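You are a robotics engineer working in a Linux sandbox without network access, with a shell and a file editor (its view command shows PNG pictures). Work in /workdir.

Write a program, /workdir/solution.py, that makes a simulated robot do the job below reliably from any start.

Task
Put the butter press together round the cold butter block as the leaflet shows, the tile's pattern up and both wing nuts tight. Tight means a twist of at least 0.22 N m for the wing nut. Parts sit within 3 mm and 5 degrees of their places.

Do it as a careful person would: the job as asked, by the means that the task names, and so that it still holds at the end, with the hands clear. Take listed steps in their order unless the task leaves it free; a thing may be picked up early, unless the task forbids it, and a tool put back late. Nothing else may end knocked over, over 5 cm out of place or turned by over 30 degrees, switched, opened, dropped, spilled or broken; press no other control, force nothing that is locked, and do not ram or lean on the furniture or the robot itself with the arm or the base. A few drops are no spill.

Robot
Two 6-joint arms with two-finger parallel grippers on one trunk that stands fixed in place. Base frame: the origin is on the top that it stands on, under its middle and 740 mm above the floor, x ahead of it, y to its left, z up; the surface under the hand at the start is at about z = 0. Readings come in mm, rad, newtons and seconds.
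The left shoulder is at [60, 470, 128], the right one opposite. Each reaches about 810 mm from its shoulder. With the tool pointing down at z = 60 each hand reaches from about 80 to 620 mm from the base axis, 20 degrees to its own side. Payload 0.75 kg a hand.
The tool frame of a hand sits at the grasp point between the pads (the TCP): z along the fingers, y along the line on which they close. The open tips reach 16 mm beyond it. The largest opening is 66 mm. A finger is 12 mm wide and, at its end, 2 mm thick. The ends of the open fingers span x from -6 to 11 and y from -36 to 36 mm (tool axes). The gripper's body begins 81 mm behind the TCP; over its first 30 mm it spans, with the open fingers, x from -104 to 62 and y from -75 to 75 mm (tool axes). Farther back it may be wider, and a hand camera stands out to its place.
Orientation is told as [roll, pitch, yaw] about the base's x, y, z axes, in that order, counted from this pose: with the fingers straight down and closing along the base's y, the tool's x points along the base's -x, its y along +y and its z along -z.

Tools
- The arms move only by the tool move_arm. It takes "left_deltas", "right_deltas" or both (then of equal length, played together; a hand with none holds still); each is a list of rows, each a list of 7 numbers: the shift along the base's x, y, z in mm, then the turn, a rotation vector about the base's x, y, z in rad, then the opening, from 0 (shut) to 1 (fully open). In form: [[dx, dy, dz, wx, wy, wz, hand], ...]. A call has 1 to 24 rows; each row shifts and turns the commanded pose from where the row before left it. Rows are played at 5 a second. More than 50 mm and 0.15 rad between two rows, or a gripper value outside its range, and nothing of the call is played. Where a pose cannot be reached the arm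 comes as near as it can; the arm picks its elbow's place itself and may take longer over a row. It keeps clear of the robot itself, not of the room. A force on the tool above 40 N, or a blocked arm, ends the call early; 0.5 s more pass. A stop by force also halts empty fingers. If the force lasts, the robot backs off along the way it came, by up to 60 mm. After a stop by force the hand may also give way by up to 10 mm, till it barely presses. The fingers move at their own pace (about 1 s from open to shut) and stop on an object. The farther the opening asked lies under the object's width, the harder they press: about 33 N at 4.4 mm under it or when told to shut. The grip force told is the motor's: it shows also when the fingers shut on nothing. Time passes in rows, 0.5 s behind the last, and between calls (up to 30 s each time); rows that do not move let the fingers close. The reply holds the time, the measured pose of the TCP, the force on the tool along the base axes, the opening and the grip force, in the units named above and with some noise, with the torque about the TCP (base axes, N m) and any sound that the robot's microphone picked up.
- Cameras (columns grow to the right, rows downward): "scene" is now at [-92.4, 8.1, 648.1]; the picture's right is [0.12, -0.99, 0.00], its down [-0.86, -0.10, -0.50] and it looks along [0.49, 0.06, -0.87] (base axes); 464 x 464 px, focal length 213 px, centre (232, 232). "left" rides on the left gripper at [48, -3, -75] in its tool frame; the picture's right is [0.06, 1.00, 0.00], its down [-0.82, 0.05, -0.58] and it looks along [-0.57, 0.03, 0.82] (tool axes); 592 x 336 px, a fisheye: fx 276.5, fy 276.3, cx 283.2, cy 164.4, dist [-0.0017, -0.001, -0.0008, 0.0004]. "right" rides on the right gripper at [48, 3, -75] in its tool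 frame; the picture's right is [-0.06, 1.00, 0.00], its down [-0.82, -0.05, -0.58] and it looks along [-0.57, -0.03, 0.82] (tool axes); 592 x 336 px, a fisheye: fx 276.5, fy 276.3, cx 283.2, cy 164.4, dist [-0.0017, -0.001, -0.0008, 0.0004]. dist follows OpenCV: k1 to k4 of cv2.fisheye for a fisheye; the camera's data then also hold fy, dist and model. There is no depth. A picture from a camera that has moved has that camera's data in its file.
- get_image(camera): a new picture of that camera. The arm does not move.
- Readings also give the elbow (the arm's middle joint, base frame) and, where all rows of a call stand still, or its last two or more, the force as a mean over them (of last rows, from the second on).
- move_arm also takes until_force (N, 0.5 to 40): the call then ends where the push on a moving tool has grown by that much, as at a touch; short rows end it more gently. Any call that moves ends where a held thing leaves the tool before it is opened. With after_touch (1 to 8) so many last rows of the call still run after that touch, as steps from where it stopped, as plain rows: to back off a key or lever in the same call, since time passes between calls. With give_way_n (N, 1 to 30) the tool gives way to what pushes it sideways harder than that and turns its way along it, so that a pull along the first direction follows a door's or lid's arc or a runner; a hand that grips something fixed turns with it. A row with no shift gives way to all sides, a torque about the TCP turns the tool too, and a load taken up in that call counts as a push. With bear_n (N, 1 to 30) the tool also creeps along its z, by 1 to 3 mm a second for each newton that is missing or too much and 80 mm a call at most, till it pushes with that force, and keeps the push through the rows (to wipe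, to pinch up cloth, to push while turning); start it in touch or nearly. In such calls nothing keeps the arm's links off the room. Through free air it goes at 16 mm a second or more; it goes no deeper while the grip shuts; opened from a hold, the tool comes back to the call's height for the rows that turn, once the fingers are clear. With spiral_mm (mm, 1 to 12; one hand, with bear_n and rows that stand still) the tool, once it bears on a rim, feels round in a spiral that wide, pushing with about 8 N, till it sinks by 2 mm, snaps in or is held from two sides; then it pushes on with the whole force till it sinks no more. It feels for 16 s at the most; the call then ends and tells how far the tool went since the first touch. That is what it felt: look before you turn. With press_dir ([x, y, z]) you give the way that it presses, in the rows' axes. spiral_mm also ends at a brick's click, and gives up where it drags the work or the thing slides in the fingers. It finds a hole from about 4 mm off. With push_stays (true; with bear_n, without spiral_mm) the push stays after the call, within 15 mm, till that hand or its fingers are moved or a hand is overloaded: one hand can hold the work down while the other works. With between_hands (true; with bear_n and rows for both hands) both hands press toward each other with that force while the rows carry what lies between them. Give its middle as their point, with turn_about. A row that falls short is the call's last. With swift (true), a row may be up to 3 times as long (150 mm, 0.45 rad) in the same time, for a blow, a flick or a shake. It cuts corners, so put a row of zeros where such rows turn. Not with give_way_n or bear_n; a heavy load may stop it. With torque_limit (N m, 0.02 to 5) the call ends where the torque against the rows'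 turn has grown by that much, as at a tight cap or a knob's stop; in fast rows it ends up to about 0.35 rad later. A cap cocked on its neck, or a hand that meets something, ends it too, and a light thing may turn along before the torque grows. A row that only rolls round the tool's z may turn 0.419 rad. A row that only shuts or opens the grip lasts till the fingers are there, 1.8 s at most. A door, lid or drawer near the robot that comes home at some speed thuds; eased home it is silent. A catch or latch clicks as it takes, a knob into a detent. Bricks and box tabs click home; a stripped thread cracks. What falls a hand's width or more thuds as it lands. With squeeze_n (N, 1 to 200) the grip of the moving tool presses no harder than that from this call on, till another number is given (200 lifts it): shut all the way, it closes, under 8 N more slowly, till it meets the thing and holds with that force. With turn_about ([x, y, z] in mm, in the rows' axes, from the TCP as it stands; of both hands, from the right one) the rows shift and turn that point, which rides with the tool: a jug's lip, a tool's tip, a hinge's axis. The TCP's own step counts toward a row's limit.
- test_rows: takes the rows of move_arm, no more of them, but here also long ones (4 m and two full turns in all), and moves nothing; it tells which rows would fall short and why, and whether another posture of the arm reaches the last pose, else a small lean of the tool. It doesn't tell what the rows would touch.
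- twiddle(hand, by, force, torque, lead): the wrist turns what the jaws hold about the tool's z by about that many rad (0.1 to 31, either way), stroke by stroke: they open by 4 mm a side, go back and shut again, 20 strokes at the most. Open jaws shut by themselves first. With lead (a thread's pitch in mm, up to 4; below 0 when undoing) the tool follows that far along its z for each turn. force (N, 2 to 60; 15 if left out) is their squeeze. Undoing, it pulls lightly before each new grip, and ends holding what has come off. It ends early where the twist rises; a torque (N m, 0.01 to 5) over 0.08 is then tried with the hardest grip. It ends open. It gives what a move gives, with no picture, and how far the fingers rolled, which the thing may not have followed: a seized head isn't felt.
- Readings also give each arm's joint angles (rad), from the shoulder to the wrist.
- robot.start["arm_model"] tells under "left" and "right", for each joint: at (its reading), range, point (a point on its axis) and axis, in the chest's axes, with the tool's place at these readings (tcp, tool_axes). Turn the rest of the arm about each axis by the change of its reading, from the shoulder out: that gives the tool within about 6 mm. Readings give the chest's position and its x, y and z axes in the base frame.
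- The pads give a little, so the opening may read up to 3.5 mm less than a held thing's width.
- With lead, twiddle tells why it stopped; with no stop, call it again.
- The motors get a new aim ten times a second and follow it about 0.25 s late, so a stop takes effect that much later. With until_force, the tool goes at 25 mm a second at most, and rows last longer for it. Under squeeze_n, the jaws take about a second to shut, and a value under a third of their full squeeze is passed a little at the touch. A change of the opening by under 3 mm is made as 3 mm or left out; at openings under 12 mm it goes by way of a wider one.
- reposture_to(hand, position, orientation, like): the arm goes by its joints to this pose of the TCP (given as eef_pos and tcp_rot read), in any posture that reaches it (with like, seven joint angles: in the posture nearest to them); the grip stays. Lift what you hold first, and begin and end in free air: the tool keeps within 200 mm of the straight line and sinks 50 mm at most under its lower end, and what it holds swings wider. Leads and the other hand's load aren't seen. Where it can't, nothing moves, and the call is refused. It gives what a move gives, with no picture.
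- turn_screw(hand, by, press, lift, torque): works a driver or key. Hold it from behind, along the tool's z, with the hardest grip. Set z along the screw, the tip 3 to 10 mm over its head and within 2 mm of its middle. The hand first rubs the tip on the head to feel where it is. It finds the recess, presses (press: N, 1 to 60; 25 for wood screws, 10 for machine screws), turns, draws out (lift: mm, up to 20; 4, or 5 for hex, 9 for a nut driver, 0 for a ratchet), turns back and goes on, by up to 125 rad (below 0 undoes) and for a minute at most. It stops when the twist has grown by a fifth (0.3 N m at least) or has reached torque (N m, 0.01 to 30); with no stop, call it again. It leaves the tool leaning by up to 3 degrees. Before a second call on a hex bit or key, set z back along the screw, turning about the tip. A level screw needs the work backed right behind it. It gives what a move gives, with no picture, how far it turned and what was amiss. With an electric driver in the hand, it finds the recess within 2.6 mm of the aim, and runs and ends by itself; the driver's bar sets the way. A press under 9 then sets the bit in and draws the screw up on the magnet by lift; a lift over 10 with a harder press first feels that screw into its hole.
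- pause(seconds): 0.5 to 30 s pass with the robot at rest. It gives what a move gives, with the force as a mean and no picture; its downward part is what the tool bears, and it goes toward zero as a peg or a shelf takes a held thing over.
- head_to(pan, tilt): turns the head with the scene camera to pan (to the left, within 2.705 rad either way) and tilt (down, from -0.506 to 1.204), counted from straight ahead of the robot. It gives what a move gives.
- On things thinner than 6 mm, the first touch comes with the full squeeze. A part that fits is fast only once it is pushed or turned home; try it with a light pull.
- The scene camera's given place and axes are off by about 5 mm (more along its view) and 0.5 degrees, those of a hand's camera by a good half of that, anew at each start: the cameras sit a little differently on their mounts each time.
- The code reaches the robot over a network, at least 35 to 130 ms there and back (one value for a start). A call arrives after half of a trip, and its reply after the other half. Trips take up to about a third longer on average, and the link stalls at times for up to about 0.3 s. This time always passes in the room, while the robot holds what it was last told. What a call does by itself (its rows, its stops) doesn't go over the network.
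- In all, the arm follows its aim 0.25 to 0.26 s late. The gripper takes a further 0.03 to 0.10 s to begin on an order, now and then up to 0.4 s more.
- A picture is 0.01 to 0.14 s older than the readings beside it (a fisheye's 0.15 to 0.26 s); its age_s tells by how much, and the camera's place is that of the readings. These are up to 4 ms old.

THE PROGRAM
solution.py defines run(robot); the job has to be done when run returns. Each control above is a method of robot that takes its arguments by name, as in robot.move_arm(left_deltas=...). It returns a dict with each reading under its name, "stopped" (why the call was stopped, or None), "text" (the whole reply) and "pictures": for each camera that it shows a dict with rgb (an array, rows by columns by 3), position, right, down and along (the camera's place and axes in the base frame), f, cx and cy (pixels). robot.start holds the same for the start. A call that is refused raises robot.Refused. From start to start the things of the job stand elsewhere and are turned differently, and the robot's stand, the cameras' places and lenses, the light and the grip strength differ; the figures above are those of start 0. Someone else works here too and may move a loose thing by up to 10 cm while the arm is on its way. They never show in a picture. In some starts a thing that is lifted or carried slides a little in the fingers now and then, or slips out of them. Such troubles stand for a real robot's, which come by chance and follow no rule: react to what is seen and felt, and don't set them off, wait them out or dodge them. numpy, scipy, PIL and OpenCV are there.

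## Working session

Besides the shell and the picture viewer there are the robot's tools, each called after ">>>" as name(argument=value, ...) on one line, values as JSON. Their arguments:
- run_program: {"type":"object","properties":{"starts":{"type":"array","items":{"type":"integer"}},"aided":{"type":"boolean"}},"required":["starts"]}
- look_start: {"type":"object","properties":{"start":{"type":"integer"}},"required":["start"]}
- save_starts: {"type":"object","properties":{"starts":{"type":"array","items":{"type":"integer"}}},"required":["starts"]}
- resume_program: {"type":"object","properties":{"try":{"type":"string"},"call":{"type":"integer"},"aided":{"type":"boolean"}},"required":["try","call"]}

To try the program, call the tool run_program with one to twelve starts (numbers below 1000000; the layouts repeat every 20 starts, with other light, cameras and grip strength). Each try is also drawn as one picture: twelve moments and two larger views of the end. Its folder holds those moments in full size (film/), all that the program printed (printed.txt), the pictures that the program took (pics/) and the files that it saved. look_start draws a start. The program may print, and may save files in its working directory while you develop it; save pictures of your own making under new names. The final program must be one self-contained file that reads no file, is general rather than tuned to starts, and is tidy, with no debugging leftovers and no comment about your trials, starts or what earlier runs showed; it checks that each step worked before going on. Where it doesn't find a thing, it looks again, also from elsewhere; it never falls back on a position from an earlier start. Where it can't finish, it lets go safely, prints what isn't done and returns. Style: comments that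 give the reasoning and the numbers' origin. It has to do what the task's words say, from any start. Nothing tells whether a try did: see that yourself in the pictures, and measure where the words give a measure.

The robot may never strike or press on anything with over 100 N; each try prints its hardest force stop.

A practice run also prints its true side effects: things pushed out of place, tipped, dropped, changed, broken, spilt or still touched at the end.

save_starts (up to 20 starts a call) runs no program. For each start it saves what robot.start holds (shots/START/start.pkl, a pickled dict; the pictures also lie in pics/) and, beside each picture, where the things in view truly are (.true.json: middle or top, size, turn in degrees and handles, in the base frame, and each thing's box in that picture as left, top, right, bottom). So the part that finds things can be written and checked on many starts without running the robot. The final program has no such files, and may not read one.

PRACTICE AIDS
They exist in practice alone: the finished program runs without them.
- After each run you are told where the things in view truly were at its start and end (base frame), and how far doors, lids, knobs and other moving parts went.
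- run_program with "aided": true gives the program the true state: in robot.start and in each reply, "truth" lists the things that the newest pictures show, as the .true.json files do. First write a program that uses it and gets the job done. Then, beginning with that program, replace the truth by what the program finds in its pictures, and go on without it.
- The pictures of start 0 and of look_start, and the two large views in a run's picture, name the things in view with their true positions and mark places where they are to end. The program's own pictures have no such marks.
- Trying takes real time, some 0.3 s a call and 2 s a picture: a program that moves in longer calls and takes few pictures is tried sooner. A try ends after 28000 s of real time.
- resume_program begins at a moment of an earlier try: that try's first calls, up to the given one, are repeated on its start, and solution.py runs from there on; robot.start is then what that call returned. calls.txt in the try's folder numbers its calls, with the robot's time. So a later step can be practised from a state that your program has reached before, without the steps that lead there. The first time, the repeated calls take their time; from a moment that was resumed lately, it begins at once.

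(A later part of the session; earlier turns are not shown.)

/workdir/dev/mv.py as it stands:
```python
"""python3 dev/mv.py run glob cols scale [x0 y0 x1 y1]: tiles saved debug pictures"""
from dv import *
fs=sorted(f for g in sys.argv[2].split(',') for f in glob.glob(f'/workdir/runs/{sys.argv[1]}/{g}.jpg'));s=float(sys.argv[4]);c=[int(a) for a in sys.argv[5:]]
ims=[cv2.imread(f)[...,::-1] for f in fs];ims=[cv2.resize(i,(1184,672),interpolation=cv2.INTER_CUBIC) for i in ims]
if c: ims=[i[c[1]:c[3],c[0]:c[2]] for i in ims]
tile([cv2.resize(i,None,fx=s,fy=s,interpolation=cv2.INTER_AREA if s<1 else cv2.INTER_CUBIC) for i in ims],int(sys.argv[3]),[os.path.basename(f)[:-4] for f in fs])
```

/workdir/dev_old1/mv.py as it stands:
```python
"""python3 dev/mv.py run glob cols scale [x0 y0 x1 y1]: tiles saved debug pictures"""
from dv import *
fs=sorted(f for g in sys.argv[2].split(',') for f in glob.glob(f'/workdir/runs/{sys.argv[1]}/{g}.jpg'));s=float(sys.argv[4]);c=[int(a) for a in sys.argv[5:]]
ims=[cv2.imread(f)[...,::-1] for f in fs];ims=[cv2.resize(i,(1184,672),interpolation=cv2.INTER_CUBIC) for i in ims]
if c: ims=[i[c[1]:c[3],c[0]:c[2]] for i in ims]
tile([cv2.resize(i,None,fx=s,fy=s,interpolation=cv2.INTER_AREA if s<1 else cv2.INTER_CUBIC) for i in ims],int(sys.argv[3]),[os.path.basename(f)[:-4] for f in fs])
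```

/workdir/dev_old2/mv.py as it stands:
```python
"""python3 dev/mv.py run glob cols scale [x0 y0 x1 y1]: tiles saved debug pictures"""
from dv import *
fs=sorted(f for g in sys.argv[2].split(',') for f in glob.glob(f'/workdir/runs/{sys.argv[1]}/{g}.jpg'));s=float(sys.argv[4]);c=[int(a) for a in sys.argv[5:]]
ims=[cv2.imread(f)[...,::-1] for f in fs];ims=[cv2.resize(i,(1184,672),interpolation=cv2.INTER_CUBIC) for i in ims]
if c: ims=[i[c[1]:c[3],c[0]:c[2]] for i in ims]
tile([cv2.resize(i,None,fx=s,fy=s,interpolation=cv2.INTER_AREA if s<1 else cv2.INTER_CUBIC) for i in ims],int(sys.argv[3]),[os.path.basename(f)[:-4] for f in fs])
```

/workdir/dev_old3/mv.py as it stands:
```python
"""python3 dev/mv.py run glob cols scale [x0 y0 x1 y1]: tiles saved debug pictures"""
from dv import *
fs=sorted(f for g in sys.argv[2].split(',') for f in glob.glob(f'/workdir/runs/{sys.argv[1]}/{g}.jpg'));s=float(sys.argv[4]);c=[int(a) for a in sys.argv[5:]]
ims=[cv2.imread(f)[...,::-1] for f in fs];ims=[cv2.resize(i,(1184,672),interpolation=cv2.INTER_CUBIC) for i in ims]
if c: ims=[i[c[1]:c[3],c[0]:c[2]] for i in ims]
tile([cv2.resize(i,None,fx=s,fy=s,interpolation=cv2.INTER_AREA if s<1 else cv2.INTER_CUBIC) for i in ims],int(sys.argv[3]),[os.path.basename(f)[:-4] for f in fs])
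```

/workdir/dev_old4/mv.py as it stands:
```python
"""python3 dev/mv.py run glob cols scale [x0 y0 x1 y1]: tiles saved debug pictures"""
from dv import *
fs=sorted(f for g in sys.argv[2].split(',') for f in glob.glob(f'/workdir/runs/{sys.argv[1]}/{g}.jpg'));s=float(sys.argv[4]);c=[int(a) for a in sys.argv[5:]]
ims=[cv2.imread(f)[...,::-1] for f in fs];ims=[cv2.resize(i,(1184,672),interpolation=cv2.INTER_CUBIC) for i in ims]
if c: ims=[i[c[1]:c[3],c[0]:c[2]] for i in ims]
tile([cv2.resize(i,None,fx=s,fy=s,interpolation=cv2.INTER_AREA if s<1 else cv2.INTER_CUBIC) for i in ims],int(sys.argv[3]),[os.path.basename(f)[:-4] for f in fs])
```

```bash
cd /workdir; ls runs | tail -20; df -h /workdir | tail -1; nproc; free -g
```

```text
029_start17
030_start17
031_start17
032_start17
033_start17
034_start17
035_start17
036_start17
037_start40
037_start41
037_start45
037_start48
037_start53
037_start58
038_start42
038_start43
038_start47
038_start49
038_start50
038_start52
/dev/vda        252G  3.5G   78G   5% /
2
               total        used        free      shared  buff/cache   available
Mem:               3           0           3           0           0           3
Swap:              0           0           0
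```

```bash
cd /workdir; cut -c1-170 runs/038_start42/out.txt | head -230
```

```text
base right 6
base left 5
leaflet 0.71 [  4.    1.1  14.9 526.   78.7  -0.1] base [  0.    0.   58.5 321.5   1.   -0.8] [-7. -1.  6. 19. -6. 19.] [ 22.  -2.  -1. -41.  27.  24.]
 found plunger bar 0.82 [ 370. -222.   21.] 0.01 T[-0,0,-2|z23 y-90 t0]
 found pattern tile 0.78 [ 219. -344.   15.] 0.15 T[-1,1,-2|z17 y-117 t9]
 found butter 0.77 [ 253. -163.   22.] 0.01 T[-0,0,-3|z25 y32 t0]
 found wing nut 0.73 [ 445. -257.   16.] 1.58 T[-0,-0,-1|z17 y-9 t90]
 found wing nut 0.67 [ 446. -102.   15.] 1.6 T[1,0,-2|z17 y-19 t90]
 found collar 0.78 [ 311. -277.   13.] 0.04 T[-1,1,-1|z14 y-62 t0]
 found collar 0.72 [ 514. -233.   10.] 0.52 T[-1,0,-2|z12 y176 t32]
 found long board 0.79 [252. 408.  39.] 0.01 T[-4,-1,-1|z40 y-96 t0]
 found long board 0.77 [309. 402.  40.] 0.01 T[-4,-1,0|z40 y-96 t0]
 found end board 0.78 [378. 301.  36.] 0.01 T[-3,-0,0|z36 y-96 t0]
 found end board 0.76 [379. 427.  37.] 0.0 T[-3,-1,1|z36 y-96 t0]
 found peg 0.73 [457. 451.  40.] 0.04 T[-4,0,1|z39 y84 t0]
 found peg 0.72 [454. 416.  40.] 0.03 T[-4,1,1|z39 y84 t0]
 found peg 0.68 [446. 344.  41.] 0.02 T[-4,-0,2|z39 y84 t0]
 found peg 0.63 [450. 380.  40.] 0.02 T[-4,1,1|z39 y84 t0]
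slide 506.49 -> 12.24 0.29 [   0.    0. -300.  210.   30.    0.]
 plan 3.62 10 left 0.52
 at grip [ 0.6 -5.4  0.9 -0.1  0.7  0.2] [-0.1  1.4  4.7]
 dragged [ 31.4   5.4 -18.6  -7.6  -5.6  -0.1] [-24.05 -11.2   17.16  -0.06] [  9.1 -12.1  -8.5] 56.7
  base left 0.65 [  0.    0.7 104.8  19.2   2.5  -0.3]
 base now [   4.2   -4.5 -210.4  221.    23.3   -2. ] [([221.0, 24.0, 68.0], 167.0)]
slide 15.29 -> 12.24 0.29 [   0.    0. -300.  210.   30.    0.]
== pattern tile [0. 0.] call 69 t 136.6
 seen 0.81 [ 0.  1. -0.] slope 0.15 T[-1,2,-2|z17 y-117 t9]
 grips 1.24 inf 0 False
 near 0.88 [0.7  0.26 0.08]
 shut 48.6 [-3.7 -2.3 -3.9 -0.2  1.3 -0.1] [0.9 2.7 2.1]
 held 0.83 [-12.8  17.9 -11.6  -0.9  -0.2   0.8]
 hover [-28.5  23.    1.1   0.6   0.   13.5]
 press [-30.4  21.9   2.5   0.5   0.3   7.5] [0.3 0.9 2.5]
   1.1
 -> [-7.6 -4.7 -0.8  0.5  0.5  0.1]
 held 0.83 [-1.1 -0.1  1.9  0.2 -0.  -0.1]
 sits 0.93 [ 7.1 -8.4  1.9  0.5 -0.4 -0.5] T[-0,1,-0|z32 y167 t0]
== butter [0. 0.] call 96 t 190.4
 seen 0.7 [-0.  1. -1.] slope 0.01 T[-0,1,-4|z25 y32 t0]
 grips 0.09 inf 0 False
 near 0.91 [-0.71  0.04  1.35]
 shut 45.5 [-1.9  3.7 -1.9 -0.1 -0.  -2.3] [ 0.9 -0.1  4.5]
 held 0.66 [-1.6 -9.2 -5.6  0.2 -0.2  2. ]
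 hover [-3.6 -1.2  2.7 -0.6 -0.5  5.4]
 press [-3.6 -1.2  3.5 -0.7 -0.2  0.9] [1.3 1.9 4.2]
  
 -> [-3.6 -1.2  3.5 -0.7 -0.3  0.9]
 held 0.69 [-9.6 -9.6 -7.8  0.9 -0.  -0.4]
 sits 0.78 [-24.    4.6  -2.5  -0.8  -1.5  -0.1] T[-0,1,-0|z59 y-13 t0]
== long board [  0. -34.] call 128 t 244.9
 seen 0.85 [-0.  1.  1.] slope 0.01 T[-5,-0,-0|z40 y-96 t0]
 grips 0.54 inf 0 False
 near 0.92 [ 0.58  0.33 -0.3 ]
 shut 11.2 [ 0.4  4.4 -6.4  0.7  0.2 -1.8] [ 0.2 -1.6  6.2]
 held 0.78 [-0.4  5.6 -0.   0.8 -0.3  0.5]
 hover [50.  10.1  5.2 -0.7 -1.7 18.8]
 press [48.2  8.   6.9 -0.7 -1.7 14.4] [ 0.1 -5.   0.9]
   9.2 d1.0
 -> [-0.6 -9.8  5.9  1.  -0.3  1. ]
 held 0.76 [ 3.3 13.4 -0.3 -1.1  0.1 -0.5]
 sits 0.79 [10.   4.3  5.  -0.1  0.4 -0.3] T[-0,-1,-3|z54 y-12 t0]
== long board [ 0. 34.] call 162 t 305.4
 seen 0.85 [0. 1. 0.] slope 0.01 T[-4,-0,0|z40 y-96 t0]
 grips 0.58 inf 0 False
 near 0.94 [ 0.23  0.57 -0.34]
 shut 11.2 [ 1.7 -0.7 -8.9  0.1  0.  -0.7] [ 1.2 -1.6  6.6]
 held 0.8 [ 1.5  3.7 -8.2 -1.6 -0.2  2.5]
 hover [-64.6  14.6  -2.2  -0.9   1.3  11.9]
 press [-64.5  14.5  -0.9  -1.    1.4   8.9] [ 0.3 -0.4  6.8]
   4.0 2.1
 -> [-6.9  2.6 -0.  -0.2  2.3  2.6]
 held 0.74 [-2.7 -2.8  0.7  2.  -0.1 -1.9]
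 sits 0.78 [-17.5  10.3   0.3  -0.5  -0.4   0.7] T[-1,-2,-0|z54 y-13 t0]
== end board [-56.   0.] call 193 t 360.0
 seen 0.8 [ 0.  1. -1.] slope 0.01 T[-3,0,-0|z36 y-96 t0]
 grips 0.7 inf 0 False
 near 0.89 [-0.41 -2.73 -1.15]
 shut 10.9 [ 0.5  1.9 -9.3  3.6  0.3 -0.6] [1.6 0.7 5.8]
 held 0.71 [-1.4  6.4  3.3 -1.2  0.4  3.7]
 hover [ 64.2 -16.2   1.5  -0.3   0.   61. ]
 press [ 64.4 -16.1   3.    0.2   0.2  56.3] [-0.6 -3.1  5.8]
   42.1 d40.5 30.3 d26.2 20.2
 -> [-5.9  7.2  6.2 -0.2  0.1 18.5]
 held 0.71 [-3.2 -9.4  5.2 -1.2  0.4 -0.8]
 sits 0.71 [20.9 18.4  0.8 -0.8  1.5  1.4] T[1,-1,-1|z58 y-102 t0]
== end board [56.  0.] call 226 t 415.9
 seen 0.78 [ 0.  1. -1.] slope 0.01 T[-3,1,-1|z36 y-96 t0]
 grips 0.42 inf 0 False
 near 0.87 [-0.42 -2.27 -1.27]
 shut 10.9 [ -1.3   3.1 -10.9   3.2   2.6  -0.7] [ 2.6 -1.1  3.8]
 held 0.83 [ 2.6  7.   8.  -1.6  0.1  2.4]
 hover [-58.7 -19.4  -0.5   0.4   0.1  63.2]
 press [-58.7 -18.4   0.4   0.5   0.3  56.3] [ 0.2 -2.8  1.5]
   43.7 d30.8 d28.7 20.2
 -> [-2.   9.4 -3.7 -2.2 -1.3 22.9]
 held 0.76 [ -0.8 -32.5  11.5   1.4   0.   -0.4]
 sits 0.7 [-15.8 -40.    0.9   1.6  -1.   -1.8] T[-1,-3,-5|z58 y-103 t0]
== peg [-28. -48.] call 256 t 465.3
 seen 0.77 [ 1.  1. -3.] slope 0.01 T[-4,2,-1|z39 y84 t0]
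 grips 0.27 inf 0 False
 near 0.79 [-0.46  0.34  0.17]
 shut 12.5 [-3.8  1.1 -2.5  1.1  0.6 -0.5] [ 1.5 -1.   5.4]
 held 0.58 [ -0.9 -32.4  -0.    3.9   0.    2.3]
 hover [51.3 62.8  3.4  0.9  1.2 21.8]
 press [52.5 60.8  2.   0.7  1.3 18.4] [ 0.3 -3.9  8.5]
   18.6 18.4 18.3 17.6 17.6 16.4 17.0 6.7
 -> [-6.9  3.6  4.3  1.5 -0.3  5.5]
 held 0.51 [  2.2 -86.7  -0.    0.8   0.    2.5]
 sits 0.65 [-6.9 19.2 -0.   1.1 -0.1  1.2] T[-1,-2,-2|z43 y43 t0]
== peg [ 28. -48.] call 296 t 534.6
 seen 0.77 [-1.  2. -1.] slope 0.02 T[-4,1,-0|z39 y84 t0]
 grips 0.0 inf 0 False
 near 0.81 [ 0.25 -0.04 -0.65]
 shut 12.5 [-3.   6.8 -2.8  0.   0.8  0.2] [-0.8  0.1  1.1]
 held 0.61 [  2.1 -51.5   0.    3.8   0.    2.8]
 hover [-51.4  51.5   4.6   1.   -1.5  22.3]
 press [-48.3  48.6   5.1   1.5  -1.1  18.4] [  4.  -12.7   0.9]
   17.4 12.0 d3.3
 -> [  8.2 -17.   11.1   2.4  -0.3   3.3]
 held 0.52 [-0.1 46.4 -0.  -3.6  0.  -1.8]
 sits 0.69 [-16.5 -28.8  -0.    1.1  -0.4   1. ] T[-0,-3,-2|z43 y-23 t0]
== peg [-28.  48.] call 330 t 593.0
 seen 0.75 [-1.  1. -3.] slope 0.02 T[-4,1,-1|z39 y84 t0]
 grips 0.22 inf 0 False
 near 0.79 [0.19 0.26 0.23]
 shut 12.5 [-0.5  2.5 -2.3  1.1  0.6 -0.6] [ 1.9 -1.   6.1]
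 held 0.73 [  2.3 -64.8   0.    1.9   0.1   2.5]
 hover [-51.8  57.4   1.    1.8  -1.9  21.9]
 press [-51.9  60.3   1.4   1.5  -1.7  20.2] [-0.6  0.3  8.9]
   19.1 18.8 13.9 11.1 6.2
 -> [ 15.1  -6.4 -10.2   2.6  -1.1   4.7]
 held 0.0 [ 0. -0.  0.  0.  0. -0.]
 sits 0.77 [  8.6 -12.7   0.   -1.1  -0.2   0.1] T[-2,-2,-2|z43 y-136 t0]
== peg [28. 48.] call 365 t 656.2
 seen 0.78 [-1.  2. -3.] slope 0.02 T[-3,2,-1|z39 y84 t0]
 grips 0.0 inf 0 False
 near 0.8 [ 0.45 -0.03 -0.7 ]
 shut 12.5 [ 2.5 -2.8 -5.1 -0.5  1.3 -0.7] [ 1.6 -1.3  4.2]
 held 0.63 [  0.9 -94.5  -0.    1.    0.1   3.4]
 hover [48.2 61.4  2.8  2.3  0.4 22.3]
 press [47.1 61.3  4.2  2.1 -0.4 20.1] [-0.2 -0.9  8.9]
   20.0 19.9 19.5 19.1 19.1 19.0 19.1 19.0 19.0 19.0 18.4 18.2 18.3 18.4 18.3 18.3 18.3 18.2 18.3 18.0
 -> [ 0.6  1.2 -0.8  4.6 -2.6 18.2]
 held 0.68 [  1.2 -15.6  -0.    0.4  -0.    1.7]
 hover [48.5 65.8 -0.   1.5  1.6 22. ]
 press [48.4 66.8  0.1  0.7  1.1 20.4] [ 0.8 -1.6  8.6]
   20.4 20.5 20.0 19.7 19.7 19.5 19.4 19.2 19.0 19.1 18.5 18.4 18.3 18.5 17.4 17.2 16.6 16.5 15.9 15.9
 -> [ 4.  -0.8  2.9  4.3 -1.6 15.7]
 held 0.62 [   3.5 -293.7   -0.    14.5    0.2    4.3]
 hover [48.8 61.5  2.5  1.8  0.5 22.4]
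 press [46.7 66.6  3.5  1.2  0.3 21. ] [0.1 0.2 6.7]
   20.6 20.9 20.7 20.6 20.4 20.5 19.9 19.3 19.2 19.2 19.1 18.7 18.8 18.5 17.7 11.1 d10.1
 -> [  9.4 -16.1   3.5  10.2   2.3  10.1]
 held 0.0 [-0. -0.  0.  0. -0.  0.]
 sits 0.75 [ 4.8 28.2 -0.  -0.4  1.8  1.8] T[-5,-24,6|z37 y169 t90]
== plunger bar [0. 0.] call 474 t 842.1
 seen 0.8 [-0.  0. -0.] slope 0.01 T[-1,1,-2|z23 y-90 t0]
 grips 0.24 inf 0 False
 near 0.87 [-0.01  1.11 -0.13]
 shut 31.2 [-0.7  1.3 -1.6 -0.2  0.5  0. ] [1.9 1.7 6.2]
 held 0.66 [ 3.1 -7.7 -3.9  0.9  0.1  1.8]
 hover [-57.2  10.9   0.7   0.4   0.5  49.8]
 press [-55.2  11.1  -1.7   0.2   0.3  45.5] [ 5.8 13.8  1.5]
   44.5 33.4 d22.6 d22.2 19.8 13.0 d12.9 13.2 11.8 6.1
 -> [27.  -3.5 -6.5  0.2 -0.4  5.2]
 held 0.86 [ 3.2 96.9 -5.3 -1.4  0.   1.6]
 held 0.66 [ -3.6 -13.1  -5.2  -0.   -0.    0.1]
 hover [-62.9  11.3  -3.1   0.6  -0.1  49.7]
 press [-60.9  11.4  -3.4   0.4  -0.5  43.8] [ 4.3 12.7  1.6]
   45.2 28.5 d21.8 d14.7 d13.0 13.2 2.1
 -> [19.9 -1.1 -9.4 -0.5 -0.3  2.1]
 held 0.84 [ 5.  -8.7  0.1  1.7  0.1 -0.4]
  base right 0.56 [-3.4  2.2  0.4 -1.8 -0.3 -0.4]
 sits 0.77 [12.1  8.6  3.1 -1.2 -1.5  1.8] T[-1,1,1|z91 y167 t0]
== collar [-100.    0.] call 537 t 947.2
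 seen 0.88 [ 2. -0. -4.] slope 0.04 T[1,1,-5|z14 y-62 t0]
 grips 3.62 inf 0 False
 near 0.89 [-0.98  0.82  0.87]
 shut 24.2 [-2.3 -1.6 -0.4  0.2  0.2 -0.2] [ 0.9 -0.4  5.9]
 held 0.72 [ -6.5 -12.7   0.    0.2   0.    1. ]
 hover [-3.4 84.   5.6  0.1 -0.5 35.6]
 press [-3.3 84.   5.1  0.1 -0.3 29.8] [ 1.6 13.7  2.5]
   33.8 29.2 29.2 29.1 31.1 29.4 28.9 29.0 29.4 29.1 29.1 29.2 29.0 29.1 28.8 29.1 29.0 29.2 28.9 29.1
 -> [  6.3 -30.6   4.4  -0.5   6.   28.9]
 held 0.69 [ -1.8 -24.3   0.   -0.   -0.    0.1]
 hover [-1.4 78.5  0.3 -0.6 -0.1 35.7]
 press [-1.3 78.6 -0.2 -0.9 -0.  29.8] [ 1.8 14.5  4.1]
   34.3 29.6 31.9 29.7 31.1 29.6 29.8 29.8 29.9 29.8 29.7 29.4 29.7 29.6 29.8 29.6 29.7 29.6 29.9 29.6
 -> [  4.8 -25.1   1.3  -3.5   6.8  29.8]
 held 0.71 [-7.2 19.5  0.   0.   0.   0.2]
 hover [-1.4 77.8 -4.9  0.1  0.1 35.7]
 press [-1.3 77.8 -5.5 -0.6  0.2 29.6] [ 1.9 15.   2.9]
   34.2 30.3 31.8 30.0 30.0 22.3 d16.3
 -> [  5.7 -35.1  -7.5   0.    0.4  16.2]
 held 0.77 [-3.9 74.1  0.  -0.7  0.   0.2]
 sits 0.84 [ -1.6 -26.8   0.   -0.5  -0.7   3.3] T[0,-0,2|z112 y-33 t0]
== collar [100.   0.] call 628 t 1109.3
 seen 0.72 [ 1.  1. -2.] slope 0.55 T[-0,1,-3|z12 y175 t33]
 grips 107.26 0.58 26.0 False
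 near 0.68 [ 0.25  1.15 -1.51]
 shut 24.2 [-1.5  3.8  2.6 -0.3  0.4 -0.7] [-0.1  0.2  3.2]
 in hand 0.68 [-17.1  -9.1   0.1  -0.3  -1.4  -0.4]
 lay 2.35 [ 288.98 -201.42    4.53] slope 0.18 lean 0.2
 seen 0.88 [-3. -2. -2.] slope 0.04 T[-1,2,-3|z14 y-165 t0]
 grips 1.85 inf 0 False
 near 0.92 [-0.16 -0.03  0.32]
 shut 24.2 [-0.8  2.7 -4.3  0.2  0.4 -1.5] [2.  0.6 8.3]
  ! 659 None 8.59
  ! 660 None 8.83
 held 0.55 [ 2.5 30.6  0.   0.8 -0.  -0.8]
 hover [-34.8  70.8   0.   -0.4   0.6  35.9]
 press [-34.6  67.9  -0.5  -0.1   0.9  31.3] [ 5.8 11.9  2.9]
   33.1 26.1 d12.4
 -> [  7.6 -29.4  -3.1   1.7   0.7  12.4]
 held 0.65 [-0.4 39.9  0.  -0.5 -0.1  0.4]
 sits 0.84 [ -0.5 -25.8  -0.   -1.8  -0.8   2.1] T[-1,1,-1|z112 y-172 t0]
== wing nut [-100.    0.] call 675 t 1194.5
 seen 0.73 [-2.  1. -2.] slope 1.58 T[-1,1,-3|z17 y-10 t90]
 grips inf 10.3 12.0 False
 near 0.75 [-0.81  0.76  0.61]
 shut 11.7 [ 1.3 -1.9 -1.4 -0.  -0.3 -0.4] [ 0.2 -0.1  6. ]
 in hand 0.82 [-60.6   9.   20.5   1.2  -2.5  -0.1]
 lay 10.49 [ 308.96 -221.44    4.53] slope 1.51 lean 0.12
 seen 0.72 [ 0. -0. -0.] slope 1.59 T[0,1,-3|z17 y45 t90]
 grips inf 10.01 44.0 True
 near 0.71 [-0.66  0.09  0.19]
 shut 41.6 [-0.5 -5.9  3.8 -0.1  0.6  1.6] [2.3 1.4 3.8]
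  ! 707 stopped in row 5 (right hand): the held thing left the tool; the commanded pose is now the measured one 30.98
Trouble: stopped in row 5 (right hand): the held thing left the tool; the commanded pose is now the measured one.
== wing nut [-100.    0.] call 712 t 1267.1
```

View /workdir/start0/pics/000_scene.png

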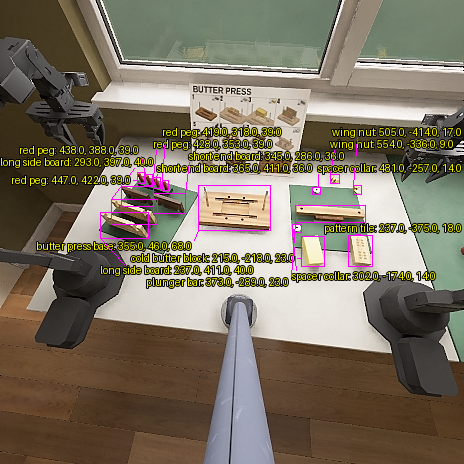

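```bash
cd /workdir; for r in runs/037_* runs/038_*; do echo "#### $r"; awk '/^==/{k=$0} /^ (near|shut|lay|hover|->|at grip|sits|in hand|stroke)/{l=$0} /left the tool/&&/!/{print k " | " substr(l,1,40) " | " $2}' $r/out.txt; done; grep -h Trouble runs/03[78]_*/out.txt | sed 's/row [0-9]*//' | cut -c1-90 | sort | uniq -c | sort -rn
```

```text
#### runs/037_start40
#### runs/037_start41
 |  at grip [ 0.2 -1.8 -1.6 -0.6  0.3 -0.2] | 67
#### runs/037_start45
== pattern tile [0. 0.] call 120 t 230.4 |  -> [-0.8  1.3  4.2  0.7  0.2  1.9] | 148
#### runs/037_start48
#### runs/037_start53
== pattern tile [0. 0.] call 120 t 220.2 |  shut 48.8 [ 1.7  3.5 -2.3  0.5  0.3 -0. | 138
#### runs/037_start58
 |  at grip [-1.9 -0.  -1.  -0.1  0.7 -0.1] | 63
#### runs/038_start42
== wing nut [-100.    0.] call 675 t 1194.5 |  shut 41.6 [-0.5 -5.9  3.8 -0.1  0.6  1. | 707
== wing nut [-100.    0.] call 712 t 1267.1 |  lay 3.15 [ 308.96 -221.44    4.53] slop | 743
== wing nut [100.   0.] call 958 t 1754.4 |  lay 3.31 [ 308.96 -221.44    4.53] slop | 1013
#### runs/038_start43
 |  at grip [ 2.5 -3.1  3.1  0.5 -0.5 -0.2] | 67
== long board [  0. -34.] call 189 t 346.2 |  shut 11.1 [  1.7  -2.5 -10.1  -1.2   0. | 207
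#### runs/038_start47
== long board [  0. -34.] call 126 t 241.9 |  shut 11.1 [ 9.1  1.4 -1.   0.1  1.5 -1. | 140
== end board [56.  0.] call 283 t 537.4 |  shut 10.8 [ 0.3  1.4  0.8  1.7  1.2 -0. | 294
#### runs/038_start49
#### runs/038_start50
#### runs/038_start52
     13 Trouble: a place is out of reach.
      6 Trouble: stopped in  (left hand): the held thing left the tool; the commanded pose is now 
      6 Trouble: a wing nut is not seen on its rod.
      5 Trouble: the peg is not where it was.
      5 Trouble: stopped in  (right hand): the held thing left the tool; the commanded pose is now
      4 Trouble: the peg is not in its place.
      4 Trouble: the fingers did not close on the collar.
      4 Trouble: stopped in  (left hand): the force on the tool passed its limit at 44 N (the read
      3 Trouble: the collar is not where it was.
      2 Trouble: the base is not where it was.
      1 Trouble: there is no grip on the wing nut.
      1 Trouble: the wing nut is not in its place.
      1 Trouble: the peg does not go in.
      1 Trouble: the pattern tile is not in its place.
      1 Trouble: the long board is not in its place.
      1 Trouble: the end board does not go in.
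      1 Trouble: the collar is not in its place.
      1 Trouble: the butter is not in its place.
      1 Trouble: the base is nowhere to be seen.
      1 Trouble: stopped in  (left hand): the force on the tool passed its limit at 60 N (the read
      1 Trouble: stopped in  (left hand): the force on the tool passed its limit at 56 N (the read
      1 Trouble: stopped in  (left hand): the force on the tool passed its limit at 48 N (the read
      1 Trouble: stopped in  (left hand): the force on the tool passed its limit at 45 N (the read
      1 Trouble: stopped in  (left hand): the force on the tool passed its limit at 42 N (the read
      1 Trouble: stopped in  (left hand): the force on the tool passed its limit at 40 N (the read
      1 Trouble: stopped in  (left hand): the arm was blocked; the commanded pose is now the measu
```

```bash
cd /workdir; ls runs/038_start42 | head -20; ls runs/038_start42/m_02[5-9]*; cat runs/038_start42/cp.txt | tr '\n' ' '; cd dev; python3 mv.py 038_start42 'm_02[5-9]*' 3 0.45
```

```text
calls.txt
cp.txt
cp_1.pkl
cp_10.pkl
cp_11.pkl
cp_12.pkl
cp_13.pkl
cp_14.pkl
cp_15.pkl
cp_2.pkl
cp_3.pkl
cp_4.pkl
cp_5.pkl
cp_6.pkl
cp_7.pkl
cp_8.pkl
cp_9.pkl
cp_slid.pkl
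cp_snug.pkl
cp_survey.pkl
runs/038_start42/m_0250.jpg
runs/038_start42/m_0251.jpg
runs/038_start42/m_0255.jpg
runs/038_start42/m_0256.jpg
runs/038_start42/m_0258.jpg
runs/038_start42/m_0260.jpg
runs/038_start42/m_0264.jpg
runs/038_start42/m_0272.jpg
runs/038_start42/m_0273.jpg
runs/038_start42/m_0290.jpg
runs/038_start42/m_0291.jpg
runs/038_start42/m_0295.jpg
runs/038_start42/m_0296.jpg
runs/038_start42/m_0299.jpg
survey 44 slid 69 1 96 2 128 3 162 4 193 5 226 6 256 7 296 8 330 9 365 10 474 11 537 12 628 13 675 14 858 15 1052 snug 1224 
```

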